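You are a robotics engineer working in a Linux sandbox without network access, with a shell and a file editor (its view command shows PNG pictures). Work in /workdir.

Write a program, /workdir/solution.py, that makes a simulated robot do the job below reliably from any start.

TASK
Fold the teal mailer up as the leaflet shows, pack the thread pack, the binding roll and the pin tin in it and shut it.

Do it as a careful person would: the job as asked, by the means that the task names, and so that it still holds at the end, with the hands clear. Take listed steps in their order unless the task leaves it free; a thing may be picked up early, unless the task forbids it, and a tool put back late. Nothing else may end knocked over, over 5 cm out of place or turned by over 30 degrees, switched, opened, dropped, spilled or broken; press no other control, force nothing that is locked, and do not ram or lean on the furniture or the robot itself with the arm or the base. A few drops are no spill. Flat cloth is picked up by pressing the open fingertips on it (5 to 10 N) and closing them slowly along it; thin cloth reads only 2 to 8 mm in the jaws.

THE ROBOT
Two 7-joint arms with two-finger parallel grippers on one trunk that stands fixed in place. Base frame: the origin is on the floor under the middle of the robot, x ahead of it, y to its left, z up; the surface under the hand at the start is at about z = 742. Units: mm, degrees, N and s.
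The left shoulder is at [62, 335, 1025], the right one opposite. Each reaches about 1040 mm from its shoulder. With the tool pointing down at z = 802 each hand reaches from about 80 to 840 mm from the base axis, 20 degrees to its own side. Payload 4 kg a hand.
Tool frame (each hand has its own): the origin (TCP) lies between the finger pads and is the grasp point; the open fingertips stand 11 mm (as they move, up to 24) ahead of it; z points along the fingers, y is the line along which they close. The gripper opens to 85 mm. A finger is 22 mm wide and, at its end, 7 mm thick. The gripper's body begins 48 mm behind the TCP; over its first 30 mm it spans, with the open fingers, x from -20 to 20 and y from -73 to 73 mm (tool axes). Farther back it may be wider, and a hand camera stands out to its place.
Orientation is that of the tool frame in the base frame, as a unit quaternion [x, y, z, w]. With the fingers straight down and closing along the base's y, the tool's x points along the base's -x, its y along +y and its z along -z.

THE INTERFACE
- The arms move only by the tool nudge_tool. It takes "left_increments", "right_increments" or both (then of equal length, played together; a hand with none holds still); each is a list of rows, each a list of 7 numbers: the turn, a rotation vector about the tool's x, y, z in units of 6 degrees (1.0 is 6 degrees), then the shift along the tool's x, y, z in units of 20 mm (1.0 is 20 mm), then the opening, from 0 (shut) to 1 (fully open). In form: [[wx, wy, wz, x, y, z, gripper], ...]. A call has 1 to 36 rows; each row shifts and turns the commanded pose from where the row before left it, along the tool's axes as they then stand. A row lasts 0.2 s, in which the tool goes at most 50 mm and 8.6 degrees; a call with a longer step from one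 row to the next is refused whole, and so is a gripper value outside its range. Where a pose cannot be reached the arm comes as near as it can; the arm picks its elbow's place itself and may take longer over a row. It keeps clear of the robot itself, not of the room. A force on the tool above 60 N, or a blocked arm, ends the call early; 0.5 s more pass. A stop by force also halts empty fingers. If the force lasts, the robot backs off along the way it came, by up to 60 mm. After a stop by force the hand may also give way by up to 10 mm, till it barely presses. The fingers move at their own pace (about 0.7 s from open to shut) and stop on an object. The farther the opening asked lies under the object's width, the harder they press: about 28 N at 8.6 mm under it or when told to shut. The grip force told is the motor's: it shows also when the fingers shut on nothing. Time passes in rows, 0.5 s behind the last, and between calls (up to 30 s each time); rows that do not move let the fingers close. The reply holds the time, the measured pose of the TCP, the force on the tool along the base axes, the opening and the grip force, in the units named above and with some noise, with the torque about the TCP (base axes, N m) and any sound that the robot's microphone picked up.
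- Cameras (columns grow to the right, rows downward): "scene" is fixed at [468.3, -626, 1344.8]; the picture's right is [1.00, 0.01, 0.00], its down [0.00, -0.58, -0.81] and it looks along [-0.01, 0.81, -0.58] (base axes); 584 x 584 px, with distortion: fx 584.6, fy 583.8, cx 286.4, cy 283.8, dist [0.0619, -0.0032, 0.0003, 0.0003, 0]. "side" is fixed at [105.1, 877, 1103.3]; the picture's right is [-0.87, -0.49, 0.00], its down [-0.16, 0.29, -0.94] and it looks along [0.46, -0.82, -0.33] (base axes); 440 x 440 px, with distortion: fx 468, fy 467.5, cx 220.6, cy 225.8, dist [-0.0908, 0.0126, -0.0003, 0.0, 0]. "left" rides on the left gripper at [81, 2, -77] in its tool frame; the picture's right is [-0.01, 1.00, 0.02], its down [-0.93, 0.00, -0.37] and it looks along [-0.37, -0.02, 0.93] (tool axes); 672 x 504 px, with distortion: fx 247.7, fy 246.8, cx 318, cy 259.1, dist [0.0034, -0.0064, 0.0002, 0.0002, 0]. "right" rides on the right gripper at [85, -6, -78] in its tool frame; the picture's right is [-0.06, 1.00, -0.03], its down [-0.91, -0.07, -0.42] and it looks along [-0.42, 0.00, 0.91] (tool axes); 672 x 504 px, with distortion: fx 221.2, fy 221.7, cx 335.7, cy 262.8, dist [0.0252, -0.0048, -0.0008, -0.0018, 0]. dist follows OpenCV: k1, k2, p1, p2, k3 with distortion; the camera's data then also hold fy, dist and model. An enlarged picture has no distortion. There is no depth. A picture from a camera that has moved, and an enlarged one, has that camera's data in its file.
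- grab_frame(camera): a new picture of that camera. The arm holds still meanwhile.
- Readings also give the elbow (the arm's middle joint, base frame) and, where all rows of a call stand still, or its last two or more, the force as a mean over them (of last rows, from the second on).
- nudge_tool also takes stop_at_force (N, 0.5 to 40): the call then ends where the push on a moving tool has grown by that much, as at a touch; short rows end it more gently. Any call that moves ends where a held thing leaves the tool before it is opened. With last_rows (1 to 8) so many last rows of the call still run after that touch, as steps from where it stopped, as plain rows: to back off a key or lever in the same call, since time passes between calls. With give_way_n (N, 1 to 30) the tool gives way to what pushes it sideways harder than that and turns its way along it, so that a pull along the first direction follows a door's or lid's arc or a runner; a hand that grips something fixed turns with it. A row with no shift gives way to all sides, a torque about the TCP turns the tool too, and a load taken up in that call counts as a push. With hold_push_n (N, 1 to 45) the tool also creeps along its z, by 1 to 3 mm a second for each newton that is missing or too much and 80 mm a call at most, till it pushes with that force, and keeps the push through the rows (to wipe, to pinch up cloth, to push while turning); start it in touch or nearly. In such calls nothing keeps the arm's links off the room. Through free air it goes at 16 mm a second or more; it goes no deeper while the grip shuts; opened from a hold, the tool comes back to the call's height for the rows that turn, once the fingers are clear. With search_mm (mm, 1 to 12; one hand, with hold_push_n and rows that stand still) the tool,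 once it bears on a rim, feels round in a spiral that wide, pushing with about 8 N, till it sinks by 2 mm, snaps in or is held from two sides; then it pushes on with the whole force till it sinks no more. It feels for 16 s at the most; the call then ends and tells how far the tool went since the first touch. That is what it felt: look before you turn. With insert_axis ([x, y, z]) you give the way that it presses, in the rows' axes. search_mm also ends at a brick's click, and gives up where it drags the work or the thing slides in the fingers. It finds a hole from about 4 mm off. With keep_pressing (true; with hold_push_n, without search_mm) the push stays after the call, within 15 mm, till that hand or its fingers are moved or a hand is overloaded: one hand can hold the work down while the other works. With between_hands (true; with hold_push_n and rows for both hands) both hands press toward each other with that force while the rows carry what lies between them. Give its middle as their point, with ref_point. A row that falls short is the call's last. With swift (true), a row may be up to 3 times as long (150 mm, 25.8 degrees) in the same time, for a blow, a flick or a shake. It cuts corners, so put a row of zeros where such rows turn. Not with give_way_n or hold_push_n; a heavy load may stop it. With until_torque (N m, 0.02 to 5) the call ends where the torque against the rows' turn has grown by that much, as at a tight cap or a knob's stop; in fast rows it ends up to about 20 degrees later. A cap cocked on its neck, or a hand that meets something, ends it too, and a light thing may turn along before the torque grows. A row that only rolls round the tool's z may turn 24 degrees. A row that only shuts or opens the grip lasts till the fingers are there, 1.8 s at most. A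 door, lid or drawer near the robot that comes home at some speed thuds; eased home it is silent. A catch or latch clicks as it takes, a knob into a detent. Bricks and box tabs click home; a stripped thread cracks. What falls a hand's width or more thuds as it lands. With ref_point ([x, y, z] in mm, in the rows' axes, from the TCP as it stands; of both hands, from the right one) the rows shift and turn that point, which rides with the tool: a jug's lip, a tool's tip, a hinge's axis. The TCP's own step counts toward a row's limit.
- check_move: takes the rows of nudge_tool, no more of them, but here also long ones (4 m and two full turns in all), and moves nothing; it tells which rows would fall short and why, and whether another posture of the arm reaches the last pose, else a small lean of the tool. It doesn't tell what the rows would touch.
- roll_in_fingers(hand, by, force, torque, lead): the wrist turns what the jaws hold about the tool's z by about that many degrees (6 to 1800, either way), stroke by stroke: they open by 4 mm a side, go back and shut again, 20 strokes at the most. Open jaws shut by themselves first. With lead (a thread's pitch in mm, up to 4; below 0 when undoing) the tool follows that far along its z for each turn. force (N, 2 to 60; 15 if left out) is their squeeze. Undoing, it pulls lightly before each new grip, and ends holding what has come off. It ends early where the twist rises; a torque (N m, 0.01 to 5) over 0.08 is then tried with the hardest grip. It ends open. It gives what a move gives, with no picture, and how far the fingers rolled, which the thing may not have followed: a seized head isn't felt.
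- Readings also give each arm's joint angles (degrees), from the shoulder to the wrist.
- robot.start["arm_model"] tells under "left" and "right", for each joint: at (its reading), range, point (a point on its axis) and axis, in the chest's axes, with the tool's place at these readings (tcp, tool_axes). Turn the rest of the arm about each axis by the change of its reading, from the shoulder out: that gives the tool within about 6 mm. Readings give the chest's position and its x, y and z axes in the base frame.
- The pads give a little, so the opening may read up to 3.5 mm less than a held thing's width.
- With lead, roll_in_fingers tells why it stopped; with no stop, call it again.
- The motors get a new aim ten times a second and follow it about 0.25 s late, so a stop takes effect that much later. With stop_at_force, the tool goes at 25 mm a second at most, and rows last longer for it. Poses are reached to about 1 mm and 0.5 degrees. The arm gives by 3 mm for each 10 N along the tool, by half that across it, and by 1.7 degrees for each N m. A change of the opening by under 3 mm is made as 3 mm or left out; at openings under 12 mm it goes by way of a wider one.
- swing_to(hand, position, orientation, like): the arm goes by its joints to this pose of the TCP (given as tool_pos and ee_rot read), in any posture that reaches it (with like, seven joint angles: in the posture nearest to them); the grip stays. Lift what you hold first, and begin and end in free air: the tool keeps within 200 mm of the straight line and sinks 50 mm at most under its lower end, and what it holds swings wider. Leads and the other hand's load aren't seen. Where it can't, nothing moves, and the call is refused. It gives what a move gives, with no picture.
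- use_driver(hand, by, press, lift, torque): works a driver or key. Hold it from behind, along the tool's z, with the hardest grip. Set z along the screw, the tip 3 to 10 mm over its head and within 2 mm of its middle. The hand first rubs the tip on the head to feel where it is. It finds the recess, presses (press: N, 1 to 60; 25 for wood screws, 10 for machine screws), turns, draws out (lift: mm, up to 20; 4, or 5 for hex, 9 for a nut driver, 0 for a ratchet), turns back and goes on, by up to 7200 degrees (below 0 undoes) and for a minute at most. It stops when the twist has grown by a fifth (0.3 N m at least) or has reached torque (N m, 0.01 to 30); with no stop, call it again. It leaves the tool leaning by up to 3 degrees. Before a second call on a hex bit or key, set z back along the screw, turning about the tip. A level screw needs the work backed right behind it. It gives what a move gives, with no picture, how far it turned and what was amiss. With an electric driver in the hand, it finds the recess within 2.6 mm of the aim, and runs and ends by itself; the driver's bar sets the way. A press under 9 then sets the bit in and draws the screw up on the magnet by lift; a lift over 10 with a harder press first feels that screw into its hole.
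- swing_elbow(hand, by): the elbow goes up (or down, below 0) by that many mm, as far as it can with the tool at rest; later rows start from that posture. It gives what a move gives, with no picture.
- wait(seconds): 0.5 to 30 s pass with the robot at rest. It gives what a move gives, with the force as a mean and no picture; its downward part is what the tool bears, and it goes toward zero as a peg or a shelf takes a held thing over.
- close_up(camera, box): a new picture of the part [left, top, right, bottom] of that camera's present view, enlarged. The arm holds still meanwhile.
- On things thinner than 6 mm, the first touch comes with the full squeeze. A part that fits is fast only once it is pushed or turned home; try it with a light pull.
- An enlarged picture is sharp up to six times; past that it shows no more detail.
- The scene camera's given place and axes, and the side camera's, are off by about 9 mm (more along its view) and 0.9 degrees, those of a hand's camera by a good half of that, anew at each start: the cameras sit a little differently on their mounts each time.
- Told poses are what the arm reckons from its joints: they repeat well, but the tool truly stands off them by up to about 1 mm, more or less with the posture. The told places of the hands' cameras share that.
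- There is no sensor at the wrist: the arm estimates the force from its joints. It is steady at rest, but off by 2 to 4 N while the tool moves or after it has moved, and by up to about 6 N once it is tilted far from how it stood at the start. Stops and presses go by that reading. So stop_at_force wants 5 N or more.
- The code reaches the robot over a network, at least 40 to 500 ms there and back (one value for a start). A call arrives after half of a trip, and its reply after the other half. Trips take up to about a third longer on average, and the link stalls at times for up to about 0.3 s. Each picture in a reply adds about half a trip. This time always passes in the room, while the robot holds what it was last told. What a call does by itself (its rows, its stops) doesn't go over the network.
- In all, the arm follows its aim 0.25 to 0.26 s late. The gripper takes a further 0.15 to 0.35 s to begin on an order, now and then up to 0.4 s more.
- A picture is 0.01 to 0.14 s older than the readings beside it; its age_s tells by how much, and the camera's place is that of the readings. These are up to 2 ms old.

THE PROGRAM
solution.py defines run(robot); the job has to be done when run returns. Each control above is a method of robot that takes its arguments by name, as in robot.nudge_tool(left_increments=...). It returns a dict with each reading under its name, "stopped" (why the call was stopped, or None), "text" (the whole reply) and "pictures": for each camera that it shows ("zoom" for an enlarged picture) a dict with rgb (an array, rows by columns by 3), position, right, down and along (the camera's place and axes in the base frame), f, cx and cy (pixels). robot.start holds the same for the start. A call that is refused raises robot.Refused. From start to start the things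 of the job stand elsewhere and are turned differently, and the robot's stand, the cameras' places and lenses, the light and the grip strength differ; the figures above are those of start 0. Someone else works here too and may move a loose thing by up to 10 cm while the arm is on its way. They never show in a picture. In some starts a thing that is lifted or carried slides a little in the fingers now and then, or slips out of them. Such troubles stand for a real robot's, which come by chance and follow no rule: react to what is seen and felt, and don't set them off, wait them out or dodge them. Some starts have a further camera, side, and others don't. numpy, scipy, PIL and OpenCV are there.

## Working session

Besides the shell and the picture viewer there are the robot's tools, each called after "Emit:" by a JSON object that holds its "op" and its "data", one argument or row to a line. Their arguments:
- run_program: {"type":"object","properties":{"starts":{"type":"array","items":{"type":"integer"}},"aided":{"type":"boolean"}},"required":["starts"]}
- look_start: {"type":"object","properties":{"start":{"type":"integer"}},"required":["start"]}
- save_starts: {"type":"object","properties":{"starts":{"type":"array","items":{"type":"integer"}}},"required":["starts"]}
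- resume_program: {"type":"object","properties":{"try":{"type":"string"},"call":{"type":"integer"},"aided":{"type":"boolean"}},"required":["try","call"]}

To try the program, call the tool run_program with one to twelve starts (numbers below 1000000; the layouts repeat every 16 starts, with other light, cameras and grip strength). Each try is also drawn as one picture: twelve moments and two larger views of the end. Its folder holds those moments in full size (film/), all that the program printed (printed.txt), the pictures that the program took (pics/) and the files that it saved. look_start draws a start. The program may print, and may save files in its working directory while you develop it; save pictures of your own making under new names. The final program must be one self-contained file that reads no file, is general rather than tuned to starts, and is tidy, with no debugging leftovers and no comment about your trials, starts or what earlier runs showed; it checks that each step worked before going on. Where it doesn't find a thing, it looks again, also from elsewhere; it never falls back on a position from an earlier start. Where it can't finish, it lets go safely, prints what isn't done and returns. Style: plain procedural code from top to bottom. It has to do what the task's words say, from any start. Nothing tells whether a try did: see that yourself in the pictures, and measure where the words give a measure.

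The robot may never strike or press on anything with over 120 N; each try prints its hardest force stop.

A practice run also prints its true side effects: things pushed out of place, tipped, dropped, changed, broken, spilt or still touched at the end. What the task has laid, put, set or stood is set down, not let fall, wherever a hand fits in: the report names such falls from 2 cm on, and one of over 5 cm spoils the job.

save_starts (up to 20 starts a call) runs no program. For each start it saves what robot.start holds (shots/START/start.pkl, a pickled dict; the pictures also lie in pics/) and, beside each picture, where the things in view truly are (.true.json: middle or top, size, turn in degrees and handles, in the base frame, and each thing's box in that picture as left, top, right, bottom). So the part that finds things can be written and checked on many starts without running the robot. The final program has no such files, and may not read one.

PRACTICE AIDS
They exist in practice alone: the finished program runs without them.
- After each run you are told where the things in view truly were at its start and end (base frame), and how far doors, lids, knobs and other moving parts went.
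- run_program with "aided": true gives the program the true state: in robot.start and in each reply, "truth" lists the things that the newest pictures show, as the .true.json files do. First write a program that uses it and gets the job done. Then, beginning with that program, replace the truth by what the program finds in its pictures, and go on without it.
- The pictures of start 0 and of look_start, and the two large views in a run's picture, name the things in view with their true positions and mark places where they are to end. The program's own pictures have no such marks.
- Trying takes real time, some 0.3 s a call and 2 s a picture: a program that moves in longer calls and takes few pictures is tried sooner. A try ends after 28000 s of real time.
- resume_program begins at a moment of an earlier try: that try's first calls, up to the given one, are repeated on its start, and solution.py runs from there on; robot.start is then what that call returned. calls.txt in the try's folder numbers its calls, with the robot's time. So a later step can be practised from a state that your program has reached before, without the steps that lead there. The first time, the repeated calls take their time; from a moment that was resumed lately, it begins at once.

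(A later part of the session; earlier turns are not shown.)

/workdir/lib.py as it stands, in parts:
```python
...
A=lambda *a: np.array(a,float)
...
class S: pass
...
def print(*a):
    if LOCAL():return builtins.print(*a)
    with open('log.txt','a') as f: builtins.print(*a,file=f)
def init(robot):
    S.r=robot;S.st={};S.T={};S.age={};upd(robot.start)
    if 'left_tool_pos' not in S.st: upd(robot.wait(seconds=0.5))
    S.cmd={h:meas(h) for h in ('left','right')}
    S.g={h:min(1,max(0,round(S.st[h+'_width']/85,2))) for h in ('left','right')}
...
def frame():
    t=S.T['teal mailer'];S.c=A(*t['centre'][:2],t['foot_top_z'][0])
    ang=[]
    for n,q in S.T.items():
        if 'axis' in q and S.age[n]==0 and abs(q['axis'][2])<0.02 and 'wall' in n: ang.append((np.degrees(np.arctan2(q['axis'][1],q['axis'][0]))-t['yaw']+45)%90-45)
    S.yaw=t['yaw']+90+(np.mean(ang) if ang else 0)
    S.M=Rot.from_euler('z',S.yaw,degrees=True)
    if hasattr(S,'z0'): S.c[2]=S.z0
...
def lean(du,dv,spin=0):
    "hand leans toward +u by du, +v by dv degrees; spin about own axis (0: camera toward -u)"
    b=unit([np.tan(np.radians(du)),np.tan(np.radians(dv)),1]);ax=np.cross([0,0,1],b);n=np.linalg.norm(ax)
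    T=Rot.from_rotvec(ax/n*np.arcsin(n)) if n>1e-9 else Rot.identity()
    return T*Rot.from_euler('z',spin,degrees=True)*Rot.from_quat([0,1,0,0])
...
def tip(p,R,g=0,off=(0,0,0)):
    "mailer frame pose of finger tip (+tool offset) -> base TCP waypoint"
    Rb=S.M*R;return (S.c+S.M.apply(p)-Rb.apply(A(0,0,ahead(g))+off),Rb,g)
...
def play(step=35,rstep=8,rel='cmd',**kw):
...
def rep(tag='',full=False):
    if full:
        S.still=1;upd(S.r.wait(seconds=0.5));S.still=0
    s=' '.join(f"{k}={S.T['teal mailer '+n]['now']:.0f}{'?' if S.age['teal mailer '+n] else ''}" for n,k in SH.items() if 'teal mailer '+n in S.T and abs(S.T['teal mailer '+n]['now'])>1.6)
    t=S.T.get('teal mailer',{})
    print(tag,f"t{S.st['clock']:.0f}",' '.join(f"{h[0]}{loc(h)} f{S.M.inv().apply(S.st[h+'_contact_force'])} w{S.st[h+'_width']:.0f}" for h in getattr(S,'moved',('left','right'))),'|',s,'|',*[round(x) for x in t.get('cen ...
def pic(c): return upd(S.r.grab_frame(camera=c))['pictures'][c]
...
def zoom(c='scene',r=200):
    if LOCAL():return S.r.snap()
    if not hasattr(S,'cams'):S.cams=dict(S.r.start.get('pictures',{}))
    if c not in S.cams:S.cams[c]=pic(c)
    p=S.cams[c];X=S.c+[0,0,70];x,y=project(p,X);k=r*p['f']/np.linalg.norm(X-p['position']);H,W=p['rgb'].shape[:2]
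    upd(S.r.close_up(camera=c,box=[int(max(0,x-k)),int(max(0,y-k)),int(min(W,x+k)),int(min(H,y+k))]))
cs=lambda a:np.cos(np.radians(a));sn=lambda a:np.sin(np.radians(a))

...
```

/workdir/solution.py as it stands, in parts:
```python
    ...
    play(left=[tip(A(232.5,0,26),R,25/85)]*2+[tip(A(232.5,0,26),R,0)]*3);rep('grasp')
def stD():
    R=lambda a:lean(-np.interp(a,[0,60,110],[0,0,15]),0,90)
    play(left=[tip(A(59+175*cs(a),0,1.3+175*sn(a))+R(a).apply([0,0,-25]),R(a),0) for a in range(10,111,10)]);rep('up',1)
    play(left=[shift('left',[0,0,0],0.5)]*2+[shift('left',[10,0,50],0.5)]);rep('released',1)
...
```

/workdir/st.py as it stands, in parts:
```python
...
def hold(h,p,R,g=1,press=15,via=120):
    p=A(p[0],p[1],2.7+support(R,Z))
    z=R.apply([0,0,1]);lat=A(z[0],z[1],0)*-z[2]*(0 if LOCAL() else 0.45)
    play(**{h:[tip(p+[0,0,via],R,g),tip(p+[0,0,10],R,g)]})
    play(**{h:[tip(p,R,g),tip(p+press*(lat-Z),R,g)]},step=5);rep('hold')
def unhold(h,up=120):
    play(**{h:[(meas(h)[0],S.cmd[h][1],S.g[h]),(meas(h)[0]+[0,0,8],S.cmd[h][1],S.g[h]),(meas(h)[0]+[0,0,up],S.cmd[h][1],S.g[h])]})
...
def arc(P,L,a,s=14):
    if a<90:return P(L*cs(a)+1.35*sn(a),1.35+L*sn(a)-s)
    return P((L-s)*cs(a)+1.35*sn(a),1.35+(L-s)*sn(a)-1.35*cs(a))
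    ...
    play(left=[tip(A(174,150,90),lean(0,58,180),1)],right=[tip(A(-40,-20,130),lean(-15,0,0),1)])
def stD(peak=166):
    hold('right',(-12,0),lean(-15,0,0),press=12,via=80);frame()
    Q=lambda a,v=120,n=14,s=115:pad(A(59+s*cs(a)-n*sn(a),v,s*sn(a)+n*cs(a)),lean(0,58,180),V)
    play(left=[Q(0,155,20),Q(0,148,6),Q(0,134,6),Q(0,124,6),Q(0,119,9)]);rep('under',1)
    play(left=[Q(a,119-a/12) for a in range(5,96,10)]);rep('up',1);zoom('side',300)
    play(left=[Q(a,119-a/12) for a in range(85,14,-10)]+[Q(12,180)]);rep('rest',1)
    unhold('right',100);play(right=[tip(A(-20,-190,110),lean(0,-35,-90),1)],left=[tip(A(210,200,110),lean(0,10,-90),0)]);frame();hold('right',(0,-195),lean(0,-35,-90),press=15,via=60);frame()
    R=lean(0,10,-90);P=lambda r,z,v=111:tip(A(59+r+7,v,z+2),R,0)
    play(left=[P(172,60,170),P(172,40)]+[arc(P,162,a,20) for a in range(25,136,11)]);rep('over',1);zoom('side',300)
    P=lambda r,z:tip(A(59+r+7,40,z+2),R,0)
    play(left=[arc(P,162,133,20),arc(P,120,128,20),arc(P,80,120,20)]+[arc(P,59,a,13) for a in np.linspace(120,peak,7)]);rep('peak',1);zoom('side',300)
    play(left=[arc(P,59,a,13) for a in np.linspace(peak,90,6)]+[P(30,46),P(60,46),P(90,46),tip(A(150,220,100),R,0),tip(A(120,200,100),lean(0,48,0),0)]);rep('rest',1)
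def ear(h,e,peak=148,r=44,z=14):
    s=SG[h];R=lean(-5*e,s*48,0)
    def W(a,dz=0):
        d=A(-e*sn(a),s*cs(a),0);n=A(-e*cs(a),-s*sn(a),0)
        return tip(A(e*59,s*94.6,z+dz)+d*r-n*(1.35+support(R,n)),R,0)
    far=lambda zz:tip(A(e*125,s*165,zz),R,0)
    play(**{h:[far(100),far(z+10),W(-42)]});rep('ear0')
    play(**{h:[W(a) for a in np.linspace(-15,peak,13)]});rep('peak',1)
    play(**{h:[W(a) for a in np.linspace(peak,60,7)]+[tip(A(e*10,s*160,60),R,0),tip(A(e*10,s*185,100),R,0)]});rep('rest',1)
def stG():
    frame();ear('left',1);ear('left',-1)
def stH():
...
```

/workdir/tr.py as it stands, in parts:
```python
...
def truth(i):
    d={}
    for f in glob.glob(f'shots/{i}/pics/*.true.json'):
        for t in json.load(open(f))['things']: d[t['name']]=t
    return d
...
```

```bash
cd /workdir && cat sim.py
```

```text
"""own rough physics model of mailer + two floating grippers, same API subset as the robot"""
import mujoco,numpy as np,cv2,os,sys,glob
from scipy.spatial.transform import Rotation as Rot
from scipy.spatial import ConvexHull
T=2.7
def rect(a,b,c,d): return [(a,c),(b,c),(b,d),(a,d)]
def panels():
    P={'':(None,None,None,rect(-59,59,-98,98),0)}
    P['front wall']=('',(-59,0),(0,1),rect(-118.5,-59,-95,95),190)
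    P['back wall']=('',(59,0),(0,-1),rect(59,118,-95,95),190)
    P['lid']=('back wall',(118,0),(0,-1),rect(118,232.5,-87,87),174)
    arc=[(263.5+22*np.sin(a),61+22*np.cos(a)) for a in np.radians([0,30,60,90])]
    P['tuck flap']=('lid',(232.5,0),(0,-1),[(232.5,-83),(232.5,83)]+arc+[(u,-v) for u,v in arc[::-1]],166)
    for s,n in((1,'left '),(-1,'right ')):
        m=lambda q:[(u,s*v) for u,v in q]
        ear=[(61.5,94.6),(61.5,147),(65,150),(100,150),(114,125),(115.5,94.6)]
        P[n+'front ear']=('front wall',(-88,s*94.6),(s,0),m([(-u,v) for u,v in ear]),54)
        P[n+'back ear']=('back wall',(88,s*94.6),(s,0),m(ear),54)
        P[n+'outer wall']=('',(0,s*98),(s,0),m([(-59,98),(59,98),(60.3,106),(60.3,157),(-60.3,157),(-60.3,106)]),118)
        P[n+'wall top']=(n+'outer wall',(0,s*157),(s,0),m(rect(-56,56,157,163.8)),112)
        P[n+'inner wall']=(n+'wall top',(0,s*163.8),(s,0),m([(-56,163.8),(56,163.8),(53.5,221),(-53.5,221)]),112)
        P[n+'lid wing']=('lid',(172,s*87),(s,0),m([(120.5,87),(122,95),(128,106),(140,119),(160,133),(185,140),(208,138),(225.5,87)]),105)
    return P
def prism(poly,x0,x1): return [(x,y,z) for y,z in poly for x in(x0,x1)]
def ring(r,z,rx=None): return [((rx or r)*np.cos(a),r*np.sin(a),z) for a in np.radians(np.arange(0,360,22.5))]
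def bar(a,b,r): return [(p[0]+r*np.cos(t),p[1]+r*np.sin(t)) for p in(a,b) for t in np.radians(np.arange(0,360,45))]
def box(c,h,ry=0): return (Rot.from_euler('y',ry,degrees=True).apply([(i*h[0],j*h[1],k*h[2]) for i in(-1,1) for j in(-1,1) for k in(-1,1)])+c).tolist()
FIXED={'palm':prism([(-38,-78),(-16,-64),(16,-64),(38,-78),(38,-95),(-38,-95)],-28,28)+ring(38,-125),'wrist':ring(40,-122)+ring(47,-140)+ring(47,-310),
 'cam':box((88,0,-94),(13,13,15),-22),'arm':box((60,0,-108),(24,6,4),-25),'lump':box((-47,0,-122),(11,15,22)),'vis':box((66,0,-156),(20,45,15))}
def finger_parts():  # name:(origin y,z, verts rel. origin) at the open state
    return {'link':((13.2,-77.5),prism(bar((0,0),(37,44),5.5),-19.5,19.5)),
     'pad':((50.2,-33.5),prism(rect(-7.7,-0.7,7,44.5),-11,11)),
     'fol':((50.2,-33.5),prism([(-1,35),(2.5,35),(6.5,24),(6.5,0),(-1,0)],-8,8)),
     'fol2':((50.2,-33.5),prism(bar((0,0),(18,-6.5),6),-13.5,13.5)),
     'drv':((30.6,-83.5),prism(bar((0,0),(31.5,-3.8),6),-12,12)),
     'cpl':((62.1,-87.3),prism(bar((0,0),(6.1,47.3),5.5),-6,6))}
def hand_meshes(w):
    out=[np.array(v,float) for v in FIXED.values()];F=finger_parts()
    ph=np.arctan2(37,44)-np.arcsin((37-(85-w)/2)/57.5)
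    rot=lambda v,a:Rot.from_rotvec([a,0,0]).apply(v)
    J=rot([0,37,44],ph)+[0,13.2,-77.5];D=rot([0,31.5,-3.8],ph)+[0,30.6,-83.5];d=J+[0,18,-6.5]-D
    q=[rot(F['link'][1],ph)+[0,13.2,-77.5],F['pad'][1]+J,F['fol'][1]+J,F['fol2'][1]+J,rot(F['drv'][1],ph)+[0,30.6,-83.5],rot(F['cpl'][1],np.arctan2(6.1,47.3)-np.arctan2(d[1],d[2]))+D]
    return out+q+[x*[1,-1,1] for x in q]
f3=lambda v:' '.join(f'{x/1000:.6f}' for x in np.ravel(v))
class Refused(Exception):pass
class Sim:
    Refused=Refused
    def __init__(s,c=(437,127,734),yaw=0,k=0.13/190,yl=1.0,ratio=0.62,mu=0.35,state=None,items=False):
        s.P=panels();s.yl=yl;s.ratio=ratio;assets=[];s.shots=[]
        def mesh(n,v): assets.append(f'<mesh name="{n}" vertex="{f3(v)}"/>');return n
        def body(n,org):
            par,piv,ax,poly,L=s.P[n];piv=np.array(piv or(0,0),float);nm=n or 'base'
            x=f'<body name="{nm}" pos="{f3(list(piv-org)+[0])}">' if n else f'<body name="base" pos="{f3([c[0],c[1],c[2]+T/2])}" euler="0 0 {np.radians(yaw)}"><freejoint/>'
            if n:x+=f'<joint name="{n}" axis="{ax[0]} {ax[1]} 0" stiffness="{k*L/0.3}" damping="{k*L*0.02}" armature="4e-5" frictionloss="{k*L*0.13}" solreffriction="0.004 1" solimpfriction=".9999 .9999 .001" range="{RANGE[0]} {RANGE[1] if "top" not in n and "inner" not in n else RANGE[2]}"/>'
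            x+=f'<geom name="{nm}" type="mesh" mesh="{mesh(nm,[(u-piv[0],v-piv[1],z) for u,v in poly for z in(-T/2,T/2)])}" density="180" friction="{mu}" contype="1" conaffinity="7" rgba=".1 .55 .55 1"/>'
            return x+''.join(body(m,piv) for m in s.P if s.P[m][0]==n)+'</body>'
        W=body('',np.zeros(2));eq='';act=''
        for h,bit in(('left',2),('right',4)):
            g=lambda n,v,fr=0.6,m=0.02:f'<geom name="{h}_{n}" type="mesh" mesh="{mesh(h+n,v)}" mass="{m}" friction="{fr}" contype="{bit}" conaffinity="{6-bit}" rgba="{".9 .9 .9" if n in("wrist","vis") else ".35 .35 .35" if "pad" not in n else ".7 .4 .3"} 1"/>'
            W+=f'<body name="{h}" gravcomp="1"><joint type="free" name="{h}"/><inertial pos="0 0 0" mass="2" diaginertia=".02 .02 .02"/>'+''.join(g(n,v) for n,v in FIXED.items())
            F=finger_parts()
            for sg in(1,-1):
                V=lambda n:np.array(F[n][1])*[1,sg,1];t=f'{h}{sg}'
                J=lambda n:f'<joint name="{t}{n}" axis="{sg} 0 0" armature="0.002" damping="0.05"/>'
                W+=f'<body gravcomp="1" pos="{f3([0,sg*13.2,-77.5])}">{J("a")}{g(f"link{sg}",V("link"))}<body gravcomp="1" pos="{f3([0,sg*37,44])}">{J("b")}{g(f"pad{sg}",V("pad"),1.3)}{g(f"fol{sg}",V("fol"))}{g(f"folb{sg}",V("fol2"))}</body></body>'
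                W+=f'<body gravcomp="1" pos="{f3([0,sg*30.6,-83.5])}">{J("c")}{g(f"drv{sg}",V("drv"))}<body gravcomp="1" pos="{f3([0,sg*31.5,-3.8])}">{g(f"cpl{sg}",V("cpl"))}</body></body>'
                eq+=f'<joint joint1="{t}b" joint2="{t}a" polycoef="0 -1 0 0 0" solref="0.004 1" solimp=".99 .999 .001"/><joint joint1="{t}c" joint2="{t}a" solref="0.004 1"/>'
            eq+=f'<joint joint1="{h}-1a" joint2="{h}1a" solref="0.004 1" solimp=".99 .999 .001"/>';act+=f'<position name="{h}" joint="{h}1a" kp="150" kv="2" forcerange="-3.2 3.2"/>';W+='</body>'
        ex=''.join(f'<pair geom1="{a} {b} ear" geom2="{g}" solref="0.004 1" solimp=".99 .995 .001" friction=".35 .35 0 0 0"/>' for a in('left','right') for b in('front','back') for g in('base',a+' outer wall'))
        if items:
            for i,(p,hs) in enumerate((((4,55),(43,21,14)),((4,-55),(31,20,10)),((4,0),(24,24,15)))):
                q=Rot.from_euler('z',yaw,degrees=True).apply([p[0],p[1],T+hs[2]])+c
                W+=f'<body name="item{i}" pos="{f3(q)}" euler="0 0 {np.radians(yaw)}"><freejoint/><geom name="item{i}" type="mesh" mesh="{mesh(f"item{i}",box((0,0,0),hs))}" mass="0.03" friction="0.5" conaffinity="7" rgba=".9 .7 .1 1"/></body>'
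        s.m=m=mujoco.MjModel.from_xml_string(f'<mujoco><compiler angle="radian"/><option timestep="0.002" integrator="implicitfast" cone="elliptic" impratio="10"><flag multiccd="enable"/></option><default><geom solref="0.006 1" solimp=".98 .99 .001"/></default><asset>{"".join(assets)}</asset><worldbody><geom name="table" type="box" size="1 1 .05" pos=".4 0 {c[2]/1000-.05}" friction="0.3" conaffinity="7"/>{W}</worldbody><contact>{ex}</contact><equality>{eq}</equality><actuator>{act}</actuator></mujoco>')
        s.d=d=mujoco.MjData(m);s.c=np.array(c,float);s.yaw=yaw
        s.J=[n for n in s.P if n];s.qa=np.array([m.joint(n).qposadr[0] for n in s.J]);s.locked=set();s.ty=np.array([k*s.P[n][4] for n in s.J]);s.pm=np.zeros(len(s.J));s.ji=[m.joint(n).id for n in s.J]
        s.cmd={'left':[np.array([480,250,1030.]),Rot.from_quat([0,1,0,0]),1],'right':[np.array([480,-200,1030.]),Rot.from_quat([0,1,0,0]),1]}
        s.F={h:np.zeros(3) for h in s.cmd};s.hit={}
        for h in s.cmd:s.put(h)
        if state:
            d.qpos[:len(state['q'])]=state['q'];m.qpos_spring[s.qa]=state['sp'];s.cmd={h:list(v) for h,v in state['cmd'].items()};d.time=state['t'];s.pm=state['pm'];plastic(m.qpos_spring[s.qa],d.qpos[s.qa],s)
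            for n in state['lock']:s.lock(n)
        mujoco.mj_forward(m,d);s.start=s.reply()
    def state(s): return dict(q=s.d.qpos.copy(),sp=s.m.qpos_spring[s.qa].copy(),cmd={h:list(v) for h,v in s.cmd.items()},lock=set(s.locked),t=s.d.time,pm=s.pm.copy())
    def lock(s,n):
        s.locked.add(n)
        for p in('outer wall','wall top','inner wall'):
            j=s.m.joint(n+p);s.m.jnt_range[j.id]=np.radians([89,91]);s.m.jnt_solref[j.id]=[.004,1]
    def put(s,h):
        a=s.m.joint(h).qposadr[0];s.d.qpos[a:a+3]=s.cmd[h][0]/1000;s.d.qpos[a+3:a+7]=np.roll(s.cmd[h][1].as_quat(),1)
    def run(s,new,dt):
        m,d=s.m,s.d;n=int(dt/0.002);e=np.zeros(3);H=[]
        for i,h in enumerate(s.cmd):
            a=s.cmd[h];b=new.get(h,a);t=np.arange(1,n+1)[:,None]/n
            H.append((h,i,m.joint(h).qposadr[0],m.joint(h).dofadr[0],(a[0]+(b[0]-a[0])*t)/1000,np.roll((a[1]*Rot.from_rotvec(t*(a[1].inv()*b[1]).as_rotvec())).as_quat(),1,1).copy(),np.arctan2(37,44)-np.arcsin((37-42.5*(1-(a[2]+(b[2]-a[2])*t[:,0])))/57.5)))
            m.dof_damping[H[-1][3]:H[-1][3]+6]=[110]*3+[1.6]*3
        for k in range(n):
            for h,i,qa,da,p,q,g in H:
                s.F[h]=d.qfrc_applied[da:da+3]=2100*(p[k]-d.qpos[qa:qa+3]);mujoco.mju_subQuat(e,q[k],d.qpos[qa+3:qa+7]);d.qfrc_applied[da+3:da+6]=30*e;d.ctrl[i]=g[k]
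            mujoco.mj_step(m,d)
            if k%5==0:
                q=d.qpos[s.qa];m.qpos_spring[s.qa]=plastic(m.qpos_spring[s.qa],q,s)
            if k%25==0:
                for nn in('left ','right '):
                    if nn not in s.locked:
                        b=d.body(nn+'inner wall');sg=1 if nn=='left ' else -1
                        X=(b.xpos+b.xmat.reshape(3,3)@[0,sg*.057,0]-d.body('base').xpos)@d.body('base').xmat.reshape(3,3)*1000
                        if abs(sg*X[1]-91)<2 and X[2]<4:s.lock(nn);s.sound.append('click')
                f=np.zeros(6)
                for i in range(d.ncon):
                    c=d.contact[i];a,b=m.geom(c.geom1).name,m.geom(c.geom2).name
                    if (a=='table' and '_' not in b) or (('pad' in a)!=('pad' in b) and ('_' in a)!=('_' in b)):continue
                    mujoco.mj_contactForce(m,d,i,f)
                    if f[0]>0.3:s.hit[a,b]=max(s.hit.get((a,b),0),f[0])
        s.cmd.update(new)
    sound=[]
    def reply(s):
        d=s.d;r={'clock':d.time,'stopped':None,'pictures':{}}
        for h in s.cmd:
            b=d.body(h);r[h+'_tool_pos']=list(b.xpos*1000);r[h+'_ee_rot']=list(np.roll(b.xquat,-1));r[h+'_contact_force']=list(-s.F[h]);r[h+'_joint angles']=[0]*7
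            r[h+'_width']=85-2*(37-57.5*np.sin(np.arctan2(37,44)-d.joint(h+'1a').qpos[0]))
        b=d.body('base');M=b.xmat.reshape(3,3)
        r['truth']=[dict(name='teal mailer',centre=list(b.xpos*1000),yaw=np.degrees(np.arctan2(M[1,0],M[0,0]))-90,tilt=np.degrees(np.arccos(min(1,M[2,2]))),foot_top_z=[s.c[2]])]+[dict(name='teal mailer '+n,now=np.degrees(d.joint(n).qpos[0])) for n in s.J]
        r['text']='\n'.join(['clock']+s.sound+[f'{a}/{b} {f:.0f}' for (a,b),f in s.hit.items()]);s.hit={};s.sound=[]
        return r
    def nudge_tool(s,**kw):
        rows={h:kw[h+'_increments'] for h in s.cmd if h+'_increments' in kw}
        for i in range(len(next(iter(rows.values())))):
            s.run({h:[s.cmd[h][0]+s.cmd[h][1].apply(np.array(r[i][3:6])*20),s.cmd[h][1]*Rot.from_rotvec(np.radians(np.array(r[i][:3])*6)),r[i][6]] for h,r in rows.items()},0.2)
            if s.every and i%s.every==s.every-1:s.snap()
        s.run({},0.5);return s.reply()
    every=0
    def wait(s,seconds): s.run({},min(seconds,0.5));return s.reply()
    def swing_to(s,hand,position,orientation,like=None):
        s.cmd[hand][:2]=[np.array(position),Rot.from_quat(orientation)];s.put(hand);return s.wait(0.2)
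    view=(200,30)
    def snap(s,view=None,sz=400,span=420):
        az,el=np.radians(view or s.view);az+=np.radians(s.yaw);e=np.array([np.cos(az)*np.cos(el),np.sin(az)*np.cos(el),np.sin(el)]);r=np.array([-np.sin(az),np.cos(az),0]);dn=np.cross(r,e);B=np.c_[r,dn,e]
        im=np.full((sz,sz,3),(170,200,220),np.uint8);Z=np.full((sz,sz),-1e9);m,d=s.m,s.d;yy,xx=np.mgrid[:sz,:sz];ID=np.zeros((sz,sz),int)
        for g in range(1,m.ngeom):
            k=m.geom_dataid[g];v=m.mesh_vert[m.mesh_vertadr[k]:][:m.mesh_vertnum[k]]@d.geom_xmat[g].reshape(3,3).T+d.geom_xpos[g]
            v=(v*1000-s.c-[0,0,70])@B*sz/span+[sz/2,sz/2,0];hl=ConvexHull(v)
            for t,q in zip(hl.simplices,hl.equations):
                if q[2]<0.02:continue
                a=np.clip(v[t,:2].min(0).astype(int),0,sz);b=np.clip(v[t,:2].max(0).astype(int)+2,0,sz)
                if (b<=a).any():continue
                sl=np.s_[a[1]:b[1],a[0]:b[0]];mk=np.zeros(Z[sl].shape,np.uint8);cv2.fillConvexPoly(mk,np.round((v[t,:2]-a)*16).astype(np.int32),1,shift=4)
                z=np.minimum(-(q[0]*xx[sl]+q[1]*yy[sl]+q[3])/q[2],v[t,2].max());mk=(mk>0)&(z>Z[sl]);Z[sl][mk]=z[mk];ID[sl][mk]=g
                im[sl][mk]=np.clip(m.geom_rgba[g,2::-1]*255*(0.85+0.45*(q[:3]@[.45,-.75,.45])),0,255)
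        im[(ID!=np.roll(ID,1,0))|(ID!=np.roll(ID,1,1))]//=2
        cv2.putText(im,f'{d.time:.1f}',(3,14),0,.5,(0,0,255));s.shots.append(im)
    def save(s,cols=4):
        ims=s.shots
        if not ims:return
        cols=min(cols,len(ims));ims=ims+[ims[0]*0]*(-len(ims)%cols);cv2.imwrite('/workdir/pics/a.jpg',np.vstack([np.hstack(ims[i:i+cols]) for i in range(0,len(ims),cols)]))
RANGE=(-0.5,3.1,3.1)
def plastic(rest,q,s):
    s.pm=np.maximum(s.pm,abs(rest));e=np.minimum(np.radians(17)+0.8*s.pm,np.radians(70))*s.yl
    s.m.jnt_stiffness[s.ji]=s.ty/e
    return np.clip(rest,q-e,q+e/2)
```

View /workdir/start0/pics/000_scene.png

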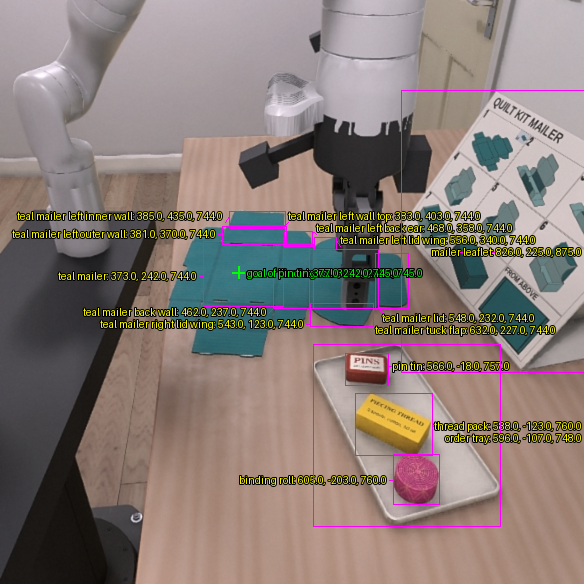

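```bash
cd /workdir && cat tr.py cam.py && python3 -c "
from tr import *
import numpy as np
for i in range(16):
    T=truth(i);m=T['teal mailer'];a=np.radians(m['yaw']+90);M=np.array([[np.cos(a),np.sin(a)],[-np.sin(a),np.cos(a)]])
    s=''
    for n,t in T.items():
        if 'mailer' in n or 'centre' not in t or n in('thread pack','binding roll','pin tin'):continue
        p=M@(np.array(t['centre'][:2])-m['centre'][:2])
        if np.linalg.norm(p)<620:s+=' | %s (%d,%d) %s h%d'%(n,*p,[round(x) for x in t['size']],t['foot_top_z'][1]-m['foot_top_z'][0])
    print(i,s)
"; sed -n '/def side1/,$p' st_old.py | head -60
```

```text
import json,glob,pickle
def truth(i):
    d={}
    for f in glob.glob(f'shots/{i}/pics/*.true.json'):
        for t in json.load(open(f))['things']: d[t['name']]=t
    return d
if __name__=='__main__':
    names=set()
    for i in range(16):
        d=truth(i); names|=set(d)
        s=pickle.load(open(f'shots/{i}/start.pkl','rb'))
        print(i,'L',s['left_tool_pos'],'R',s['right_tool_pos'],s['chest position'])
        for n in ['teal mailer','mailer leaflet','order tray','thread pack','binding roll','pin tin']:
            t=d.get(n)
            if t: print('   ',n,[int(v) for v in t['centre']],[int(v) for v in t['size']],t['yaw'],end=';')
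        print()
    print(names)
    for n,t in truth(1).items():
        t.pop('box',0);print(t)
import json,cv2,numpy as np
def load(path):
    p=json.load(open(path[:-4]+'.json'))
    for k in ('position','right','down','along'): p[k]=np.array(p[k],float)
    p['rgb']=cv2.imread(path)[:,:,::-1].copy()
    return p
def project(p,X):
    d=np.asarray(X,float)-p['position']
    z=d@p['along'];x=d@p['right']/z;y=d@p['down']/z
    if 'dist' in p:
        k1,k2,p1,p2,k3=p['dist'];r=x*x+y*y;s=1+k1*r+k2*r*r+k3*r**3
        x,y=x*s+2*p1*x*y+p2*(r+2*x*x),y*s+p1*(r+2*y*y)+2*p2*x*y
    return np.stack([p['cx']+p['f']*x,p['cy']+p.get('fy',p['f'])*y],-1)
0  | order tray (240,-336) [144, 266, 12] h12
1 
2 
3 
4  | order tray (135,-393) [137, 262, 12] h12
5  | order tray (100,-443) [134, 243, 12] h12
6  | order tray (154,-407) [134, 275, 11] h12
7  | order tray (-108,-380) [144, 270, 12] h12
8  | order tray (190,-358) [136, 252, 12] h12
9  | order tray (130,-416) [132, 263, 12] h11
10  | order tray (210,-352) [151, 256, 11] h12
11  | order tray (222,-296) [147, 273, 12] h12
12 
13  | order tray (-40,-451) [136, 246, 12] h13
14  | order tray (-68,-335) [135, 246, 11] h12
15  | order tray (-204,-298) [131, 272, 12] h11
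def side1(h):
    s=SG[h];frame();out=A(0,s,0)
    P=lift_edge(h,A(0,s*160.5,0),out,60.5,180 if s>0 else 0,90)
    play(**{h:[P(2,66),P(15,80),P(100,70)]});rep('side',1)
def side2(h):
    s=SG[h];out=A(0,s,0);g=36/85;R=lean(-22,0,180) if s>0 else lean(-8,0,0)
    I=lambda v,z,g=g:pad(A(-5,s*v,z),R,-out,g)
    play(**{h:[I(232,60),I(232,18)]});rep('out')
    play(**{h:[I(v,z) for v,z in((218,18),(205,35),(185,55),(160,72),(135,81),(110,83),(90,80),(74,73),(65,64))]});rep('over')
    play(**{h:[I(65,z) for z in(55,45,35,25,20)]});rep('down')
def side3(h):
    s=SG[h];R=lean(-22,0,180) if s>0 else lean(-8,0,0)
    for w in(27,18,12,0):
        play(**{h:[tip(A(-5,s*(99.5-max(w,10)/2),20),R,S.g[h]),tip(A(-5,s*(99.5-max(w,10)/2),20),R,w/85)]});rep(w)
def stI():
    unhold('left',100);hold('left',(0,-5),lean(-5,30,90),g=0)
    play(right=[tip(A(0,-200,150),lean(0,0,0),1)])
    side1('right')
def stJ():
    side2('right');side3('right')
def stK():
    unhold('left',100);play(left=[tip(A(-20,190,120),lean(0,0,90),1),tip(A(0,190,120),lean(0,0,180),1)]);side1('left');side2('left');side3('left')
def pinch_lift(h,hinge,out,L,spin,to=30,press=5,gap=6,slide=10,via=80):
    def P(r,z,w,ph,dz=0):
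        R=lean(ph*out[0],ph*out[1],spin);return pad(hinge+out*r+[0,0,z+dz],R,out,w/85)
    play(**{h:[P(L+gap,via,85,2.5),P(L+gap,12,85,2.5)]})
    w1=85-gap-3
    W=[P(L+gap,3,85,2.5),P(L+gap,0,85,2.5,-press),P(L+gap,0,85,2.5,-press)]+[P(L-1.5,0,w1,2.5,-press)]*3
    for a in np.arange(3,to+1,3):
        w=w1-slide*a/30;W.append(P((L-1.5)*cs(a),L*sn(a),w,-np.degrees(np.arcsin((L*sn(a)-2.7)/w)),-press+7*sn(a)*0.8))
    play(**{h:W});rep('plift');
    return P
def let_go(h,up=60):
    play(**{h:[shift(h,[0,0,4],1),shift(h,[0,0,7],1),shift(h,[0,0,9],1),shift(h,[0,0,up],1)]})
```

```bash
cd /workdir && python3 - <<'E'
s=open('st.py').read()
a=s.index("    unhold('right',100);play(right=[tip(A(-20,-190,110)");b=s.index("def ear(")
s=s[:a]+'''    unhold('right',100);play(right=[tip(A(-20,-190,110),lean(0,-35,-90),1)],left=[tip(A(210,200,110),lean(15,15,180),0)]);frame();hold('right',(0,-195),lean(0,-35,-90),press=15,via=60);frame()
def stE(peak=166):
    R=lean(15,15,180);P=lambda r,z,v=111:tip(A(59+r+11,v,z),R,0)
    play(left=[P(172,60,170),P(172,40)]+[arc(P,162,a,20) for a in range(25,126,10)]);rep('over',1);zoom('side',300)
    P=lambda r,z,v=70:tip(A(59+r+11,v,z),R,0)
    play(left=[arc(P,162,125,20),arc(P,120,122,20),arc(P,80,116,20)]);rep('slid',1);zoom('side',300)
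    P=lambda r,z,v=40:tip(A(59+r+11,v,z),R,0)
    play(left=[arc(P,59,a,13) for a in np.linspace(116,peak,7)]);rep('peak',1);zoom('side',300)
    play(left=[arc(P,59,a,13) for a in np.linspace(peak,90,6)]+[P(30,46),P(60,46),P(90,46),tip(A(150,220,100),R,0)]);rep('rest',1)
'''+s[b:]
s=s.replace("def stD(peak=166)","def stD()")
open('st.py','w').write(s)
E
./loc C 'r.view=(90,15);stD();save("D");stE();r.snap();save("E")'
```

```text
hold t44 r[-12.    0.    5.3] f[ 0.2  0.  24.3] w85 | F=90 lfe=-18 rfe=-18 lw=21 | 443 122 735 -89 0
under t46 l[174.   96.5  45. ] f[ 0.   0.1 -0. ] w85 | F=90 lfe=-18 rfe=-18 lw=22 | 443 122 735 -89 0
up t49 l[ 35.4  89.3 149.7] f[0.7 1.5 0.7] w85 | F=90 B=76 lfe=-18 rfe=-18 lid=8 lw=61 | 443 121 735 -88 0
rest t52 l[168.6 157.5  73.6] f[-0. -0.  0.] w85 | F=89 B=21 lfe=-18 rfe=-18 lid=-3 lw=26 | 443 121 735 -89 0
hold t59 r[   0.  -195.     8.3] f[ 0.   0.2 29.7] w86 | F=89 B=21 lfe=-18 rfe=-18 lid=-3 lw=26 | 443 121 735 -89 0
over t63 l[-10.3 111.5 119.1] f[0.1 1.  1.3] w-0 | F=89 B=108 lfe=-18 rfe=-18 lid=16 lw=40 | 442 121 735 -88 0
   ! ['left lid wing/left_fol1 10', 'right back ear/right outer wall 10', 'lid/left_fol1 27', 'back wall/left lid wing 53']
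slid t65 l[44.5 80.9 59.7] f[-0.9 22.5  8.1] w-1 | F=90 B=54 lfe=-18 rfe=-19 rbe=3 lid=114 lw=98 | 466 112 738 -95 1
   ! ['back wall/left lid wing 54', 'lid/left_fol1 30', 'left lid wing/left_fol1 56', 'right back ear/right outer wall 1', 'front wall/tuck flap 2', 'base/left lid wing 44']
peak t68 l[26.8 47.7 15.6] f[ 2.4 16.5  3.6] w-1 | F=77 B=80 lfe=-16 rfe=-17 rbe=2 lid=104 lw=108 tk=-24 | 471 77 736 -97 0
   ! ['front wall/tuck flap 1', 'lid/left_folb1 6', 'left lid wing/left_fol1 15', 'right back ear/right outer wall 2', 'back wall/left lid wing 2']
rest t72 l[150. 220. 100.] f[ 0. -0. -0.] w-0 | F=81 B=42 lfe=-16 rfe=-17 rbe=2 lid=58 lw=57 tk=-18 | 474 79 736 -98 0
```

```bash
cd /workdir && python3 - <<'E'
s=open('st.py').read()
a=s.index("def stE(");b=s.index("def ear(")
s=s[:a]+'''def stE(peak=166):
    R=lean(15,15,180);P=lambda r,z,v=111:tip(A(59+r+11,v,z),R,0)
    play(left=[P(172,60,170),P(172,40)]+[arc(P,162,a,20) for a in range(25,136,11)]);rep('over',1);zoom('side',300)
    play(left=[arc(P,162,a,20) for a in range(124,57,-11)]+[P(150,100),P(140,46,40)]);rep('rest',1);zoom('side',300)
    P=lambda r,z,v=40:tip(A(59+r+11,v,z),R,0)
    play(left=[P(70,46),P(45,46),P(25,46)]+[arc(P,59,a,13) for a in np.linspace(80,peak,9)]);rep('peak',1);zoom('side',300)
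    play(left=[arc(P,59,a,13) for a in np.linspace(peak,90,6)]+[P(30,46),P(60,46),P(90,46),tip(A(150,220,100),R,0)]);rep('rest',1)
'''+s[b:]
s=s.replace("R=lean(-5*e,s*48,0)\n","R=lean(-5*e,s*48,0)\n")
s=s.replace("    frame();ear('left',1)","    play(left=[tip(A(150,220,100),lean(0,30,-90),0),tip(A(120,200,100),lean(0,48,0),0)]);frame();ear('left',1)")
open('st.py','w').write(s)
E
./loc D 'r.view=(90,15);stE();r.snap();save("E");r.view=(200,35);stG();r.snap();stH();r.snap();save("H")'
```

```text
over t63 l[-29.5 111.6 103.4] f[-0.1  1.2  1.3] w-0 | F=89 B=117 lfe=-18 rfe=-18 lid=16 lw=41 | 442 121 735 -88 0
   ! ['left lid wing/left_fol1 0']
rest t67 l[210.  40.  46.] f[0. 0. 0.] w0 | F=89 B=55 lfe=-18 rfe=-18 lw=29 | 442 121 736 -88 0
   ! ['tuck flap/left_lump 1', 'lid/left_lump 2', 'left back ear/left outer wall 16', 'base/left back ear 187', 'base/right back ear 187', 'right back ear/right outer wall 16']
peak t70 l[29.2 40.1 25.5] f[ 7.8  0.2 24.4] w-0 | F=89 B=147 lfe=-18 rfe=-18 lbe=-31 rbe=-31 lid=2 lw=26 | 440 121 735 -88 0
   ! ['base/left back ear 185', 'base/right back ear 185']
rest t74 l[150. 220. 100.] f[ 0. -0. -0.] w-0 | F=89 B=84 lfe=-18 rfe=-18 lbe=-18 rbe=-18 lid=2 lw=26 | 440 121 735 -88 0
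ear0 t81 l[ 97.6 119.1  14. ] f[-0. -0. -0.] w-0 | F=89 B=84 lfe=-18 rfe=-18 lbe=-18 rbe=-18 lid=2 lw=26 | 440 121 735 -88 0
peak t85 l[24.7 64.6 14.1] f[-0.2  1.   0.2] w-0 | F=89 B=82 lfe=-18 rfe=-18 lbe=148 rbe=-18 lw=26 | 438 121 736 -87 0
rest t88 l[ 10. 185. 100.] f[-0. -0. -0.] w-0 | F=89 B=81 lfe=-18 rfe=-18 lbe=86 rbe=-18 lw=26 | 438 121 736 -87 0
   ! ['left front ear/left_link-1 1']
ear0 t90 l[-97.6 119.1  14.1] f[0.  0.1 0.1] w0 | F=89 B=81 lfe=-18 rfe=-18 lbe=86 rbe=-18 lw=26 | 438 121 736 -87 0
peak t94 l[-24.7  64.5  14.1] f[0.3 0.9 0.2] w-0 | F=90 B=81 lfe=148 rfe=-18 lbe=86 rbe=-18 lw=26 | 440 121 736 -88 0
rest t97 l[-10. 185. 100.] f[ 0. -0. -0.] w-0 | F=87 B=81 lfe=86 rfe=-18 lbe=86 rbe=-18 lw=26 | 440 121 736 -88 0
hold t102 l[  0.  192.    4.8] f[ 0.  -0.2 27.4] w86 | F=87 B=81 lfe=86 rfe=-18 lbe=86 rbe=-18 lw=26 | 440 121 736 -88 0
ear0 t108 r[  97.6 -119.1   14. ] f[-0.  0. -0.] w-0 | F=87 B=81 lfe=86 rfe=-18 lbe=86 rbe=-18 lw=26 | 440 121 735 -88 0
peak t112 r[ 24.7 -64.6  14. ] f[-0.3 -1.   0.1] w-0 | F=87 B=84 lfe=86 rfe=-18 lbe=86 rbe=149 lw=26 | 438 121 736 -88 0
rest t115 r[  10. -185.  100.] f[-0.  0. -0.] w-0 | F=87 B=82 lfe=86 rfe=-18 lbe=86 rbe=87 lw=26 | 439 121 736 -88 0
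ear0 t118 r[ -97.6 -119.1   14. ] f[ 0.  0. -0.] w-0 | F=87 B=82 lfe=86 rfe=-18 lbe=86 rbe=87 lw=26 | 439 121 736 -88 0
peak t121 r[-24.7 -64.5  14. ] f[ 0.3 -1.   0.1] w-0 | F=89 B=82 lfe=86 rfe=148 lbe=86 rbe=87 lw=26 | 441 121 735 -88 0
rest t124 r[ -10. -185.  100.] f[ 0.  0. -0.] w-0 | F=86 B=82 lfe=86 rfe=86 lbe=86 rbe=87 lw=26 | 440 121 736 -88 0
```

```bash
cd /workdir && cat > e1.py <<'E'
def run(robot):
    init(robot);frame()
    for f in (stA,stB,stC,stD,stE,stG,stH):
        print('==',f.__name__);f()
    zoom('side',300)
E
python3 - <<'E'
s=open('/workdir/lib.py').read()
s=s.replace("    if c not in S.cams:S.cams[c]=pic(c)\n","    if c not in S.cams:\n        try:S.cams[c]=pic(c)\n        except S.r.Refused:return zoom('scene',r)\n")
open('/workdir/lib.py','w').write(s)
E
./mk st.py e1.py
```

```text
(no output)
```

Emit:
{"op": "run_program", "data": {
  "starts": [9,4],
  "aided": true
}}

```text
start 9: the program ran to its end; ended at 183 s after 75 calls; force stops 0; side effects: kit left inner is still touched; picture: runs/017_start9/film.png
truly, at the start (base frame, mm): teal mailer middle [437.0, 127.0, 735.0], turned -90.0 degrees; thread pack middle [554.0, -288.0, 750.0], turned -147.0 degrees; teal mailer inside top [441.0, 127.0, 737.0], turned -90.0 degrees; binding roll middle [571.0, -364.0, 752.0], turned -133.0 degrees; pin tin middle [522.0, -218.0, 748.0], turned -62.0 degrees; teal mailer back wall middle [526.0, 128.0, 735.0], turned to -0.0 degrees (shut 90.0, open 0.0); teal mailer right back ear middle [524.0, 7.0, 735.0], turned to 0.0 degrees (shut 90.0, open 0.0); order tray middle [567.0, -289.0, 740.0], turned -164.0 degrees; teal mailer lid middle [612.0, 128.0, 735.0], turned to -0.0 degrees (shut 90.0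, open 0.0); teal mailer right lid wing middle [614.0, 19.0, 735.0], turned to 0.0 degrees (shut 90.0, open 0.0); teal mailer right outer wall middle [437.0, -1.0, 735.0], turned to -0.0 degrees (shut 90.0, open 0.0); teal mailer right wall top middle [437.0, -34.0, 735.0], turned to 0.0 degrees (shut 90.0, open 0.0); teal mailer tuck flap middle [696.0, 128.0, 735.0], turned to -0.0 degrees (shut 90.0, open 0.0); teal mailer left back ear middle [524.0, 249.0, 735.0], turned to 0.0 degrees (shut 90.0, open 0.0); teal mailer right inner wall middle [437.0, -66.0, 735.0], turned to 0.0 degrees (shut 90.0, open 0.0); teal mailer left lid wing middle [613.0, 237.0, 735.0], turned to 0.0 degrees (shut 90.0, open 0.0)
truly, at the end (base frame, mm): teal mailer middle [446.0, 131.0, 735.0], turned -90.0 degrees; thread pack middle [554.0, -288.0, 750.0], turned -147.0 degrees; teal mailer inside top [450.0, 131.0, 737.0], turned -90.0 degrees; binding roll middle [571.0, -364.0, 752.0], turned -133.0 degrees; pin tin middle [522.0, -218.0, 748.0], turned -62.0 degrees; teal mailer left inner wall middle [447.0, 324.0, 735.0], turned to 0.1 degrees (shut 90.0, open 0.0); teal mailer left wall top middle [447.0, 292.0, 735.0], turned to -0.1 degrees (shut 90.0, open 0.0); teal mailer left outer wall middle [447.0, 259.0, 735.0], turned to -0.0 degrees (shut 90.0, open 0.0); teal mailer left back ear middle [534.0, 252.0, 735.0], turned to 0.1 degrees (shut 90.0, open 0.0); teal mailer left front ear middle [360.0, 253.0, 739.0], turned to -0.6 degrees (shut 90.0, open 0.0); teal mailer right inner wall middle [444.0, -62.0, 735.0], turned to 0.1 degrees (shut 90.0, open 0.0); teal mailer right wall top middle [444.0, -30.0, 735.0], turned to -0.0 degrees (shut 90.0, open 0.0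); teal mailer right outer wall middle [444.0, 3.0, 735.0], turned to 0.0 degrees (shut 90.0, open 0.0); teal mailer right front ear middle [358.0, 11.0, 739.0], turned to -0.6 degrees (shut 90.0, open 0.0); teal mailer right back ear middle [532.0, 9.0, 735.0], turned to 0.1 degrees (shut 90.0, open 0.0); teal mailer left lid wing middle [623.0, 239.0, 735.0], turned to 0.0 degrees (shut 90.0, open 0.0)
truly, parts that move: teal mailer back wall turns from 90 (shut) to 0 (open) degrees: -0 at the start, -0 to 5.1 on the way, -0 at the end; teal mailer right back ear turns from 90 (shut) to 0 (open) degrees: 0 at the start, 0 to 0.1 on the way, 0.1 at the end; teal mailer lid turns from 90 (shut) to 0 (open) degrees: -0 at the start, -0 to 0.1 on the way, -0 at the end; teal mailer right lid wing turns from 90 (shut) to 0 (open) degrees: 0 at the start, 0 to 0.1 on the way, 0.1 at the end; teal mailer right outer wall turns from 90 (shut) to 0 (open) degrees: -0 at the start, -0 to 1.3 on the way, 0 at the end; teal mailer right wall top turns from 90 (shut) to 0 (open) degrees: 0 at the start, 0 to 0 on the way, -0 at the end; teal mailer tuck flap turns from 90 (shut) to 0 (open) degrees: -0 at the start, -0 to 0.1 on the way, 0.1 at the end; teal mailer left back ear turns from 90 (shut) to 0 (open) degrees: 0 at the start, 0 to 0.1 on the way, 0.1 at the end

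start 4: the program ran to its end; ended at 158 s after 75 calls; force stops 0; side effects: kit left inner is still touched; picture: runs/017_start4/film.png
truly, at the start (base frame, mm): teal mailer middle [395.0, 230.0, 749.0], turned -90.0 degrees; thread pack middle [518.0, -163.0, 765.0], turned 132.0 degrees; teal mailer inside top [399.0, 230.0, 751.0], turned -90.0 degrees; binding roll middle [540.0, -265.0, 766.0], turned 70.0 degrees; pin tin middle [510.0, -61.0, 761.0], turned -174.0 degrees; teal mailer back wall middle [483.0, 231.0, 749.0], turned to -0.0 degrees (shut 90.0, open 0.0); teal mailer lid middle [570.0, 232.0, 749.0], turned to -0.0 degrees (shut 90.0, open 0.0); teal mailer left back ear middle [481.0, 352.0, 749.0], turned to 0.0 degrees (shut 90.0, open 0.0); teal mailer right back ear middle [483.0, 110.0, 749.0], turned to 0.0 degrees (shut 90.0, open 0.0); teal mailer left lid wing middle [571.0, 340.0, 749.0], turned to 0.0 degrees (shut 90.0, open 0.0); teal mailer right lid wing middle [572.0, 123.0, 749.0], turned to 0.0 degrees (shut 90.0, open 0.0); teal mailer left outer wall middle [394.0, 358.0, 749.0], turned to -0.0 degrees (shut 90.0, open 0.0); order tray middle [530.0, -163.0, 754.0], turned -166.0 degrees; teal mailer right outer wall middle [395.0, 102.0, 749.0], turned to -0.0 degrees (shut 90.0, open 0.0); teal mailer tuck flap middle [653.0, 232.0, 749.0], turned to -0.0 degrees (shut 90.0, open 0.0); teal mailer left wall top middle [394.0, 391.0, 749.0], turned to 0.0 degrees (shut 90.0, open 0.0)
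truly, at the end (base frame, mm): teal mailer middle [400.0, 233.0, 749.0], turned -90.0 degrees; thread pack middle [518.0, -163.0, 765.0], turned 132.0 degrees; teal mailer inside top [404.0, 233.0, 751.0], turned -90.0 degrees; binding roll middle [540.0, -265.0, 766.0], turned 70.0 degrees; pin tin middle [510.0, -61.0, 761.0], turned -174.0 degrees; teal mailer left inner wall middle [400.0, 426.0, 749.0], turned to 0.1 degrees (shut 90.0, open 0.0); teal mailer left wall top middle [400.0, 394.0, 749.0], turned to -0.1 degrees (shut 90.0, open 0.0); teal mailer left outer wall middle [400.0, 361.0, 749.0], turned to -0.0 degrees (shut 90.0, open 0.0); teal mailer left front ear middle [356.0, 334.0, 784.0], turned to 76.6 degrees (shut 90.0, open 0.0); teal mailer left back ear middle [487.0, 354.0, 752.0], turned to 0.2 degrees (shut 90.0, open 0.0); teal mailer right inner wall middle [400.0, 40.0, 749.0], turned to 0.1 degrees (shut 90.0, open 0.0); teal mailer right wall top middle [400.0, 72.0, 749.0], turned to -0.1 degrees (shut 90.0, open 0.0); teal mailer right front ear middle [356.0, 131.0, 784.0], turned to 75.7 degrees (shut 90.0, open 0.0); teal mailer right outer wall middle [400.0, 105.0, 749.0], turned to 0.0 degrees (shut 90.0, open 0.0); teal mailer right back ear middle [487.0, 112.0, 752.0], turned to 0.4 degrees (shut 90.0, open 0.0); teal mailer left lid wing middle [575.0, 340.0, 767.0], turned to 22.4 degrees (shut 90.0, open 0.0)
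truly, parts that move: teal mailer back wall turns from 90 (shut) to 0 (open) degrees: -0 at the start, -0 to 5.4 on the way, 5.4 at the end; teal mailer lid turns from 90 (shut) to 0 (open) degrees: -0 at the start, -1.9 to -0 on the way, -1.8 at the end; teal mailer left back ear turns from 90 (shut) to 0 (open) degrees: 0 at the start, 0 to 0.2 on the way, 0.2 at the end; teal mailer right back ear turns from 90 (shut) to 0 (open) degrees: 0 at the start, 0 to 0.4 on the way, 0.4 at the end; teal mailer left lid wing turns from 90 (shut) to 0 (open) degrees: 0 at the start, 0 to 22.4 on the way, 22.4 at the end; teal mailer right lid wing turns from 90 (shut) to 0 (open) degrees: 0 at the start, 0 to 0.1 on the way, 0.1 at the end; teal mailer left outer wall turns from 90 (shut) to 0 (open) degrees: -0 at the start, -0 to 0.9 on the way, -0 at the end; teal mailer right outer wall turns from 90 (shut) to 0 (open) degrees: -0 at the start, -0 to 0.9 on the way, 0 at the end
```

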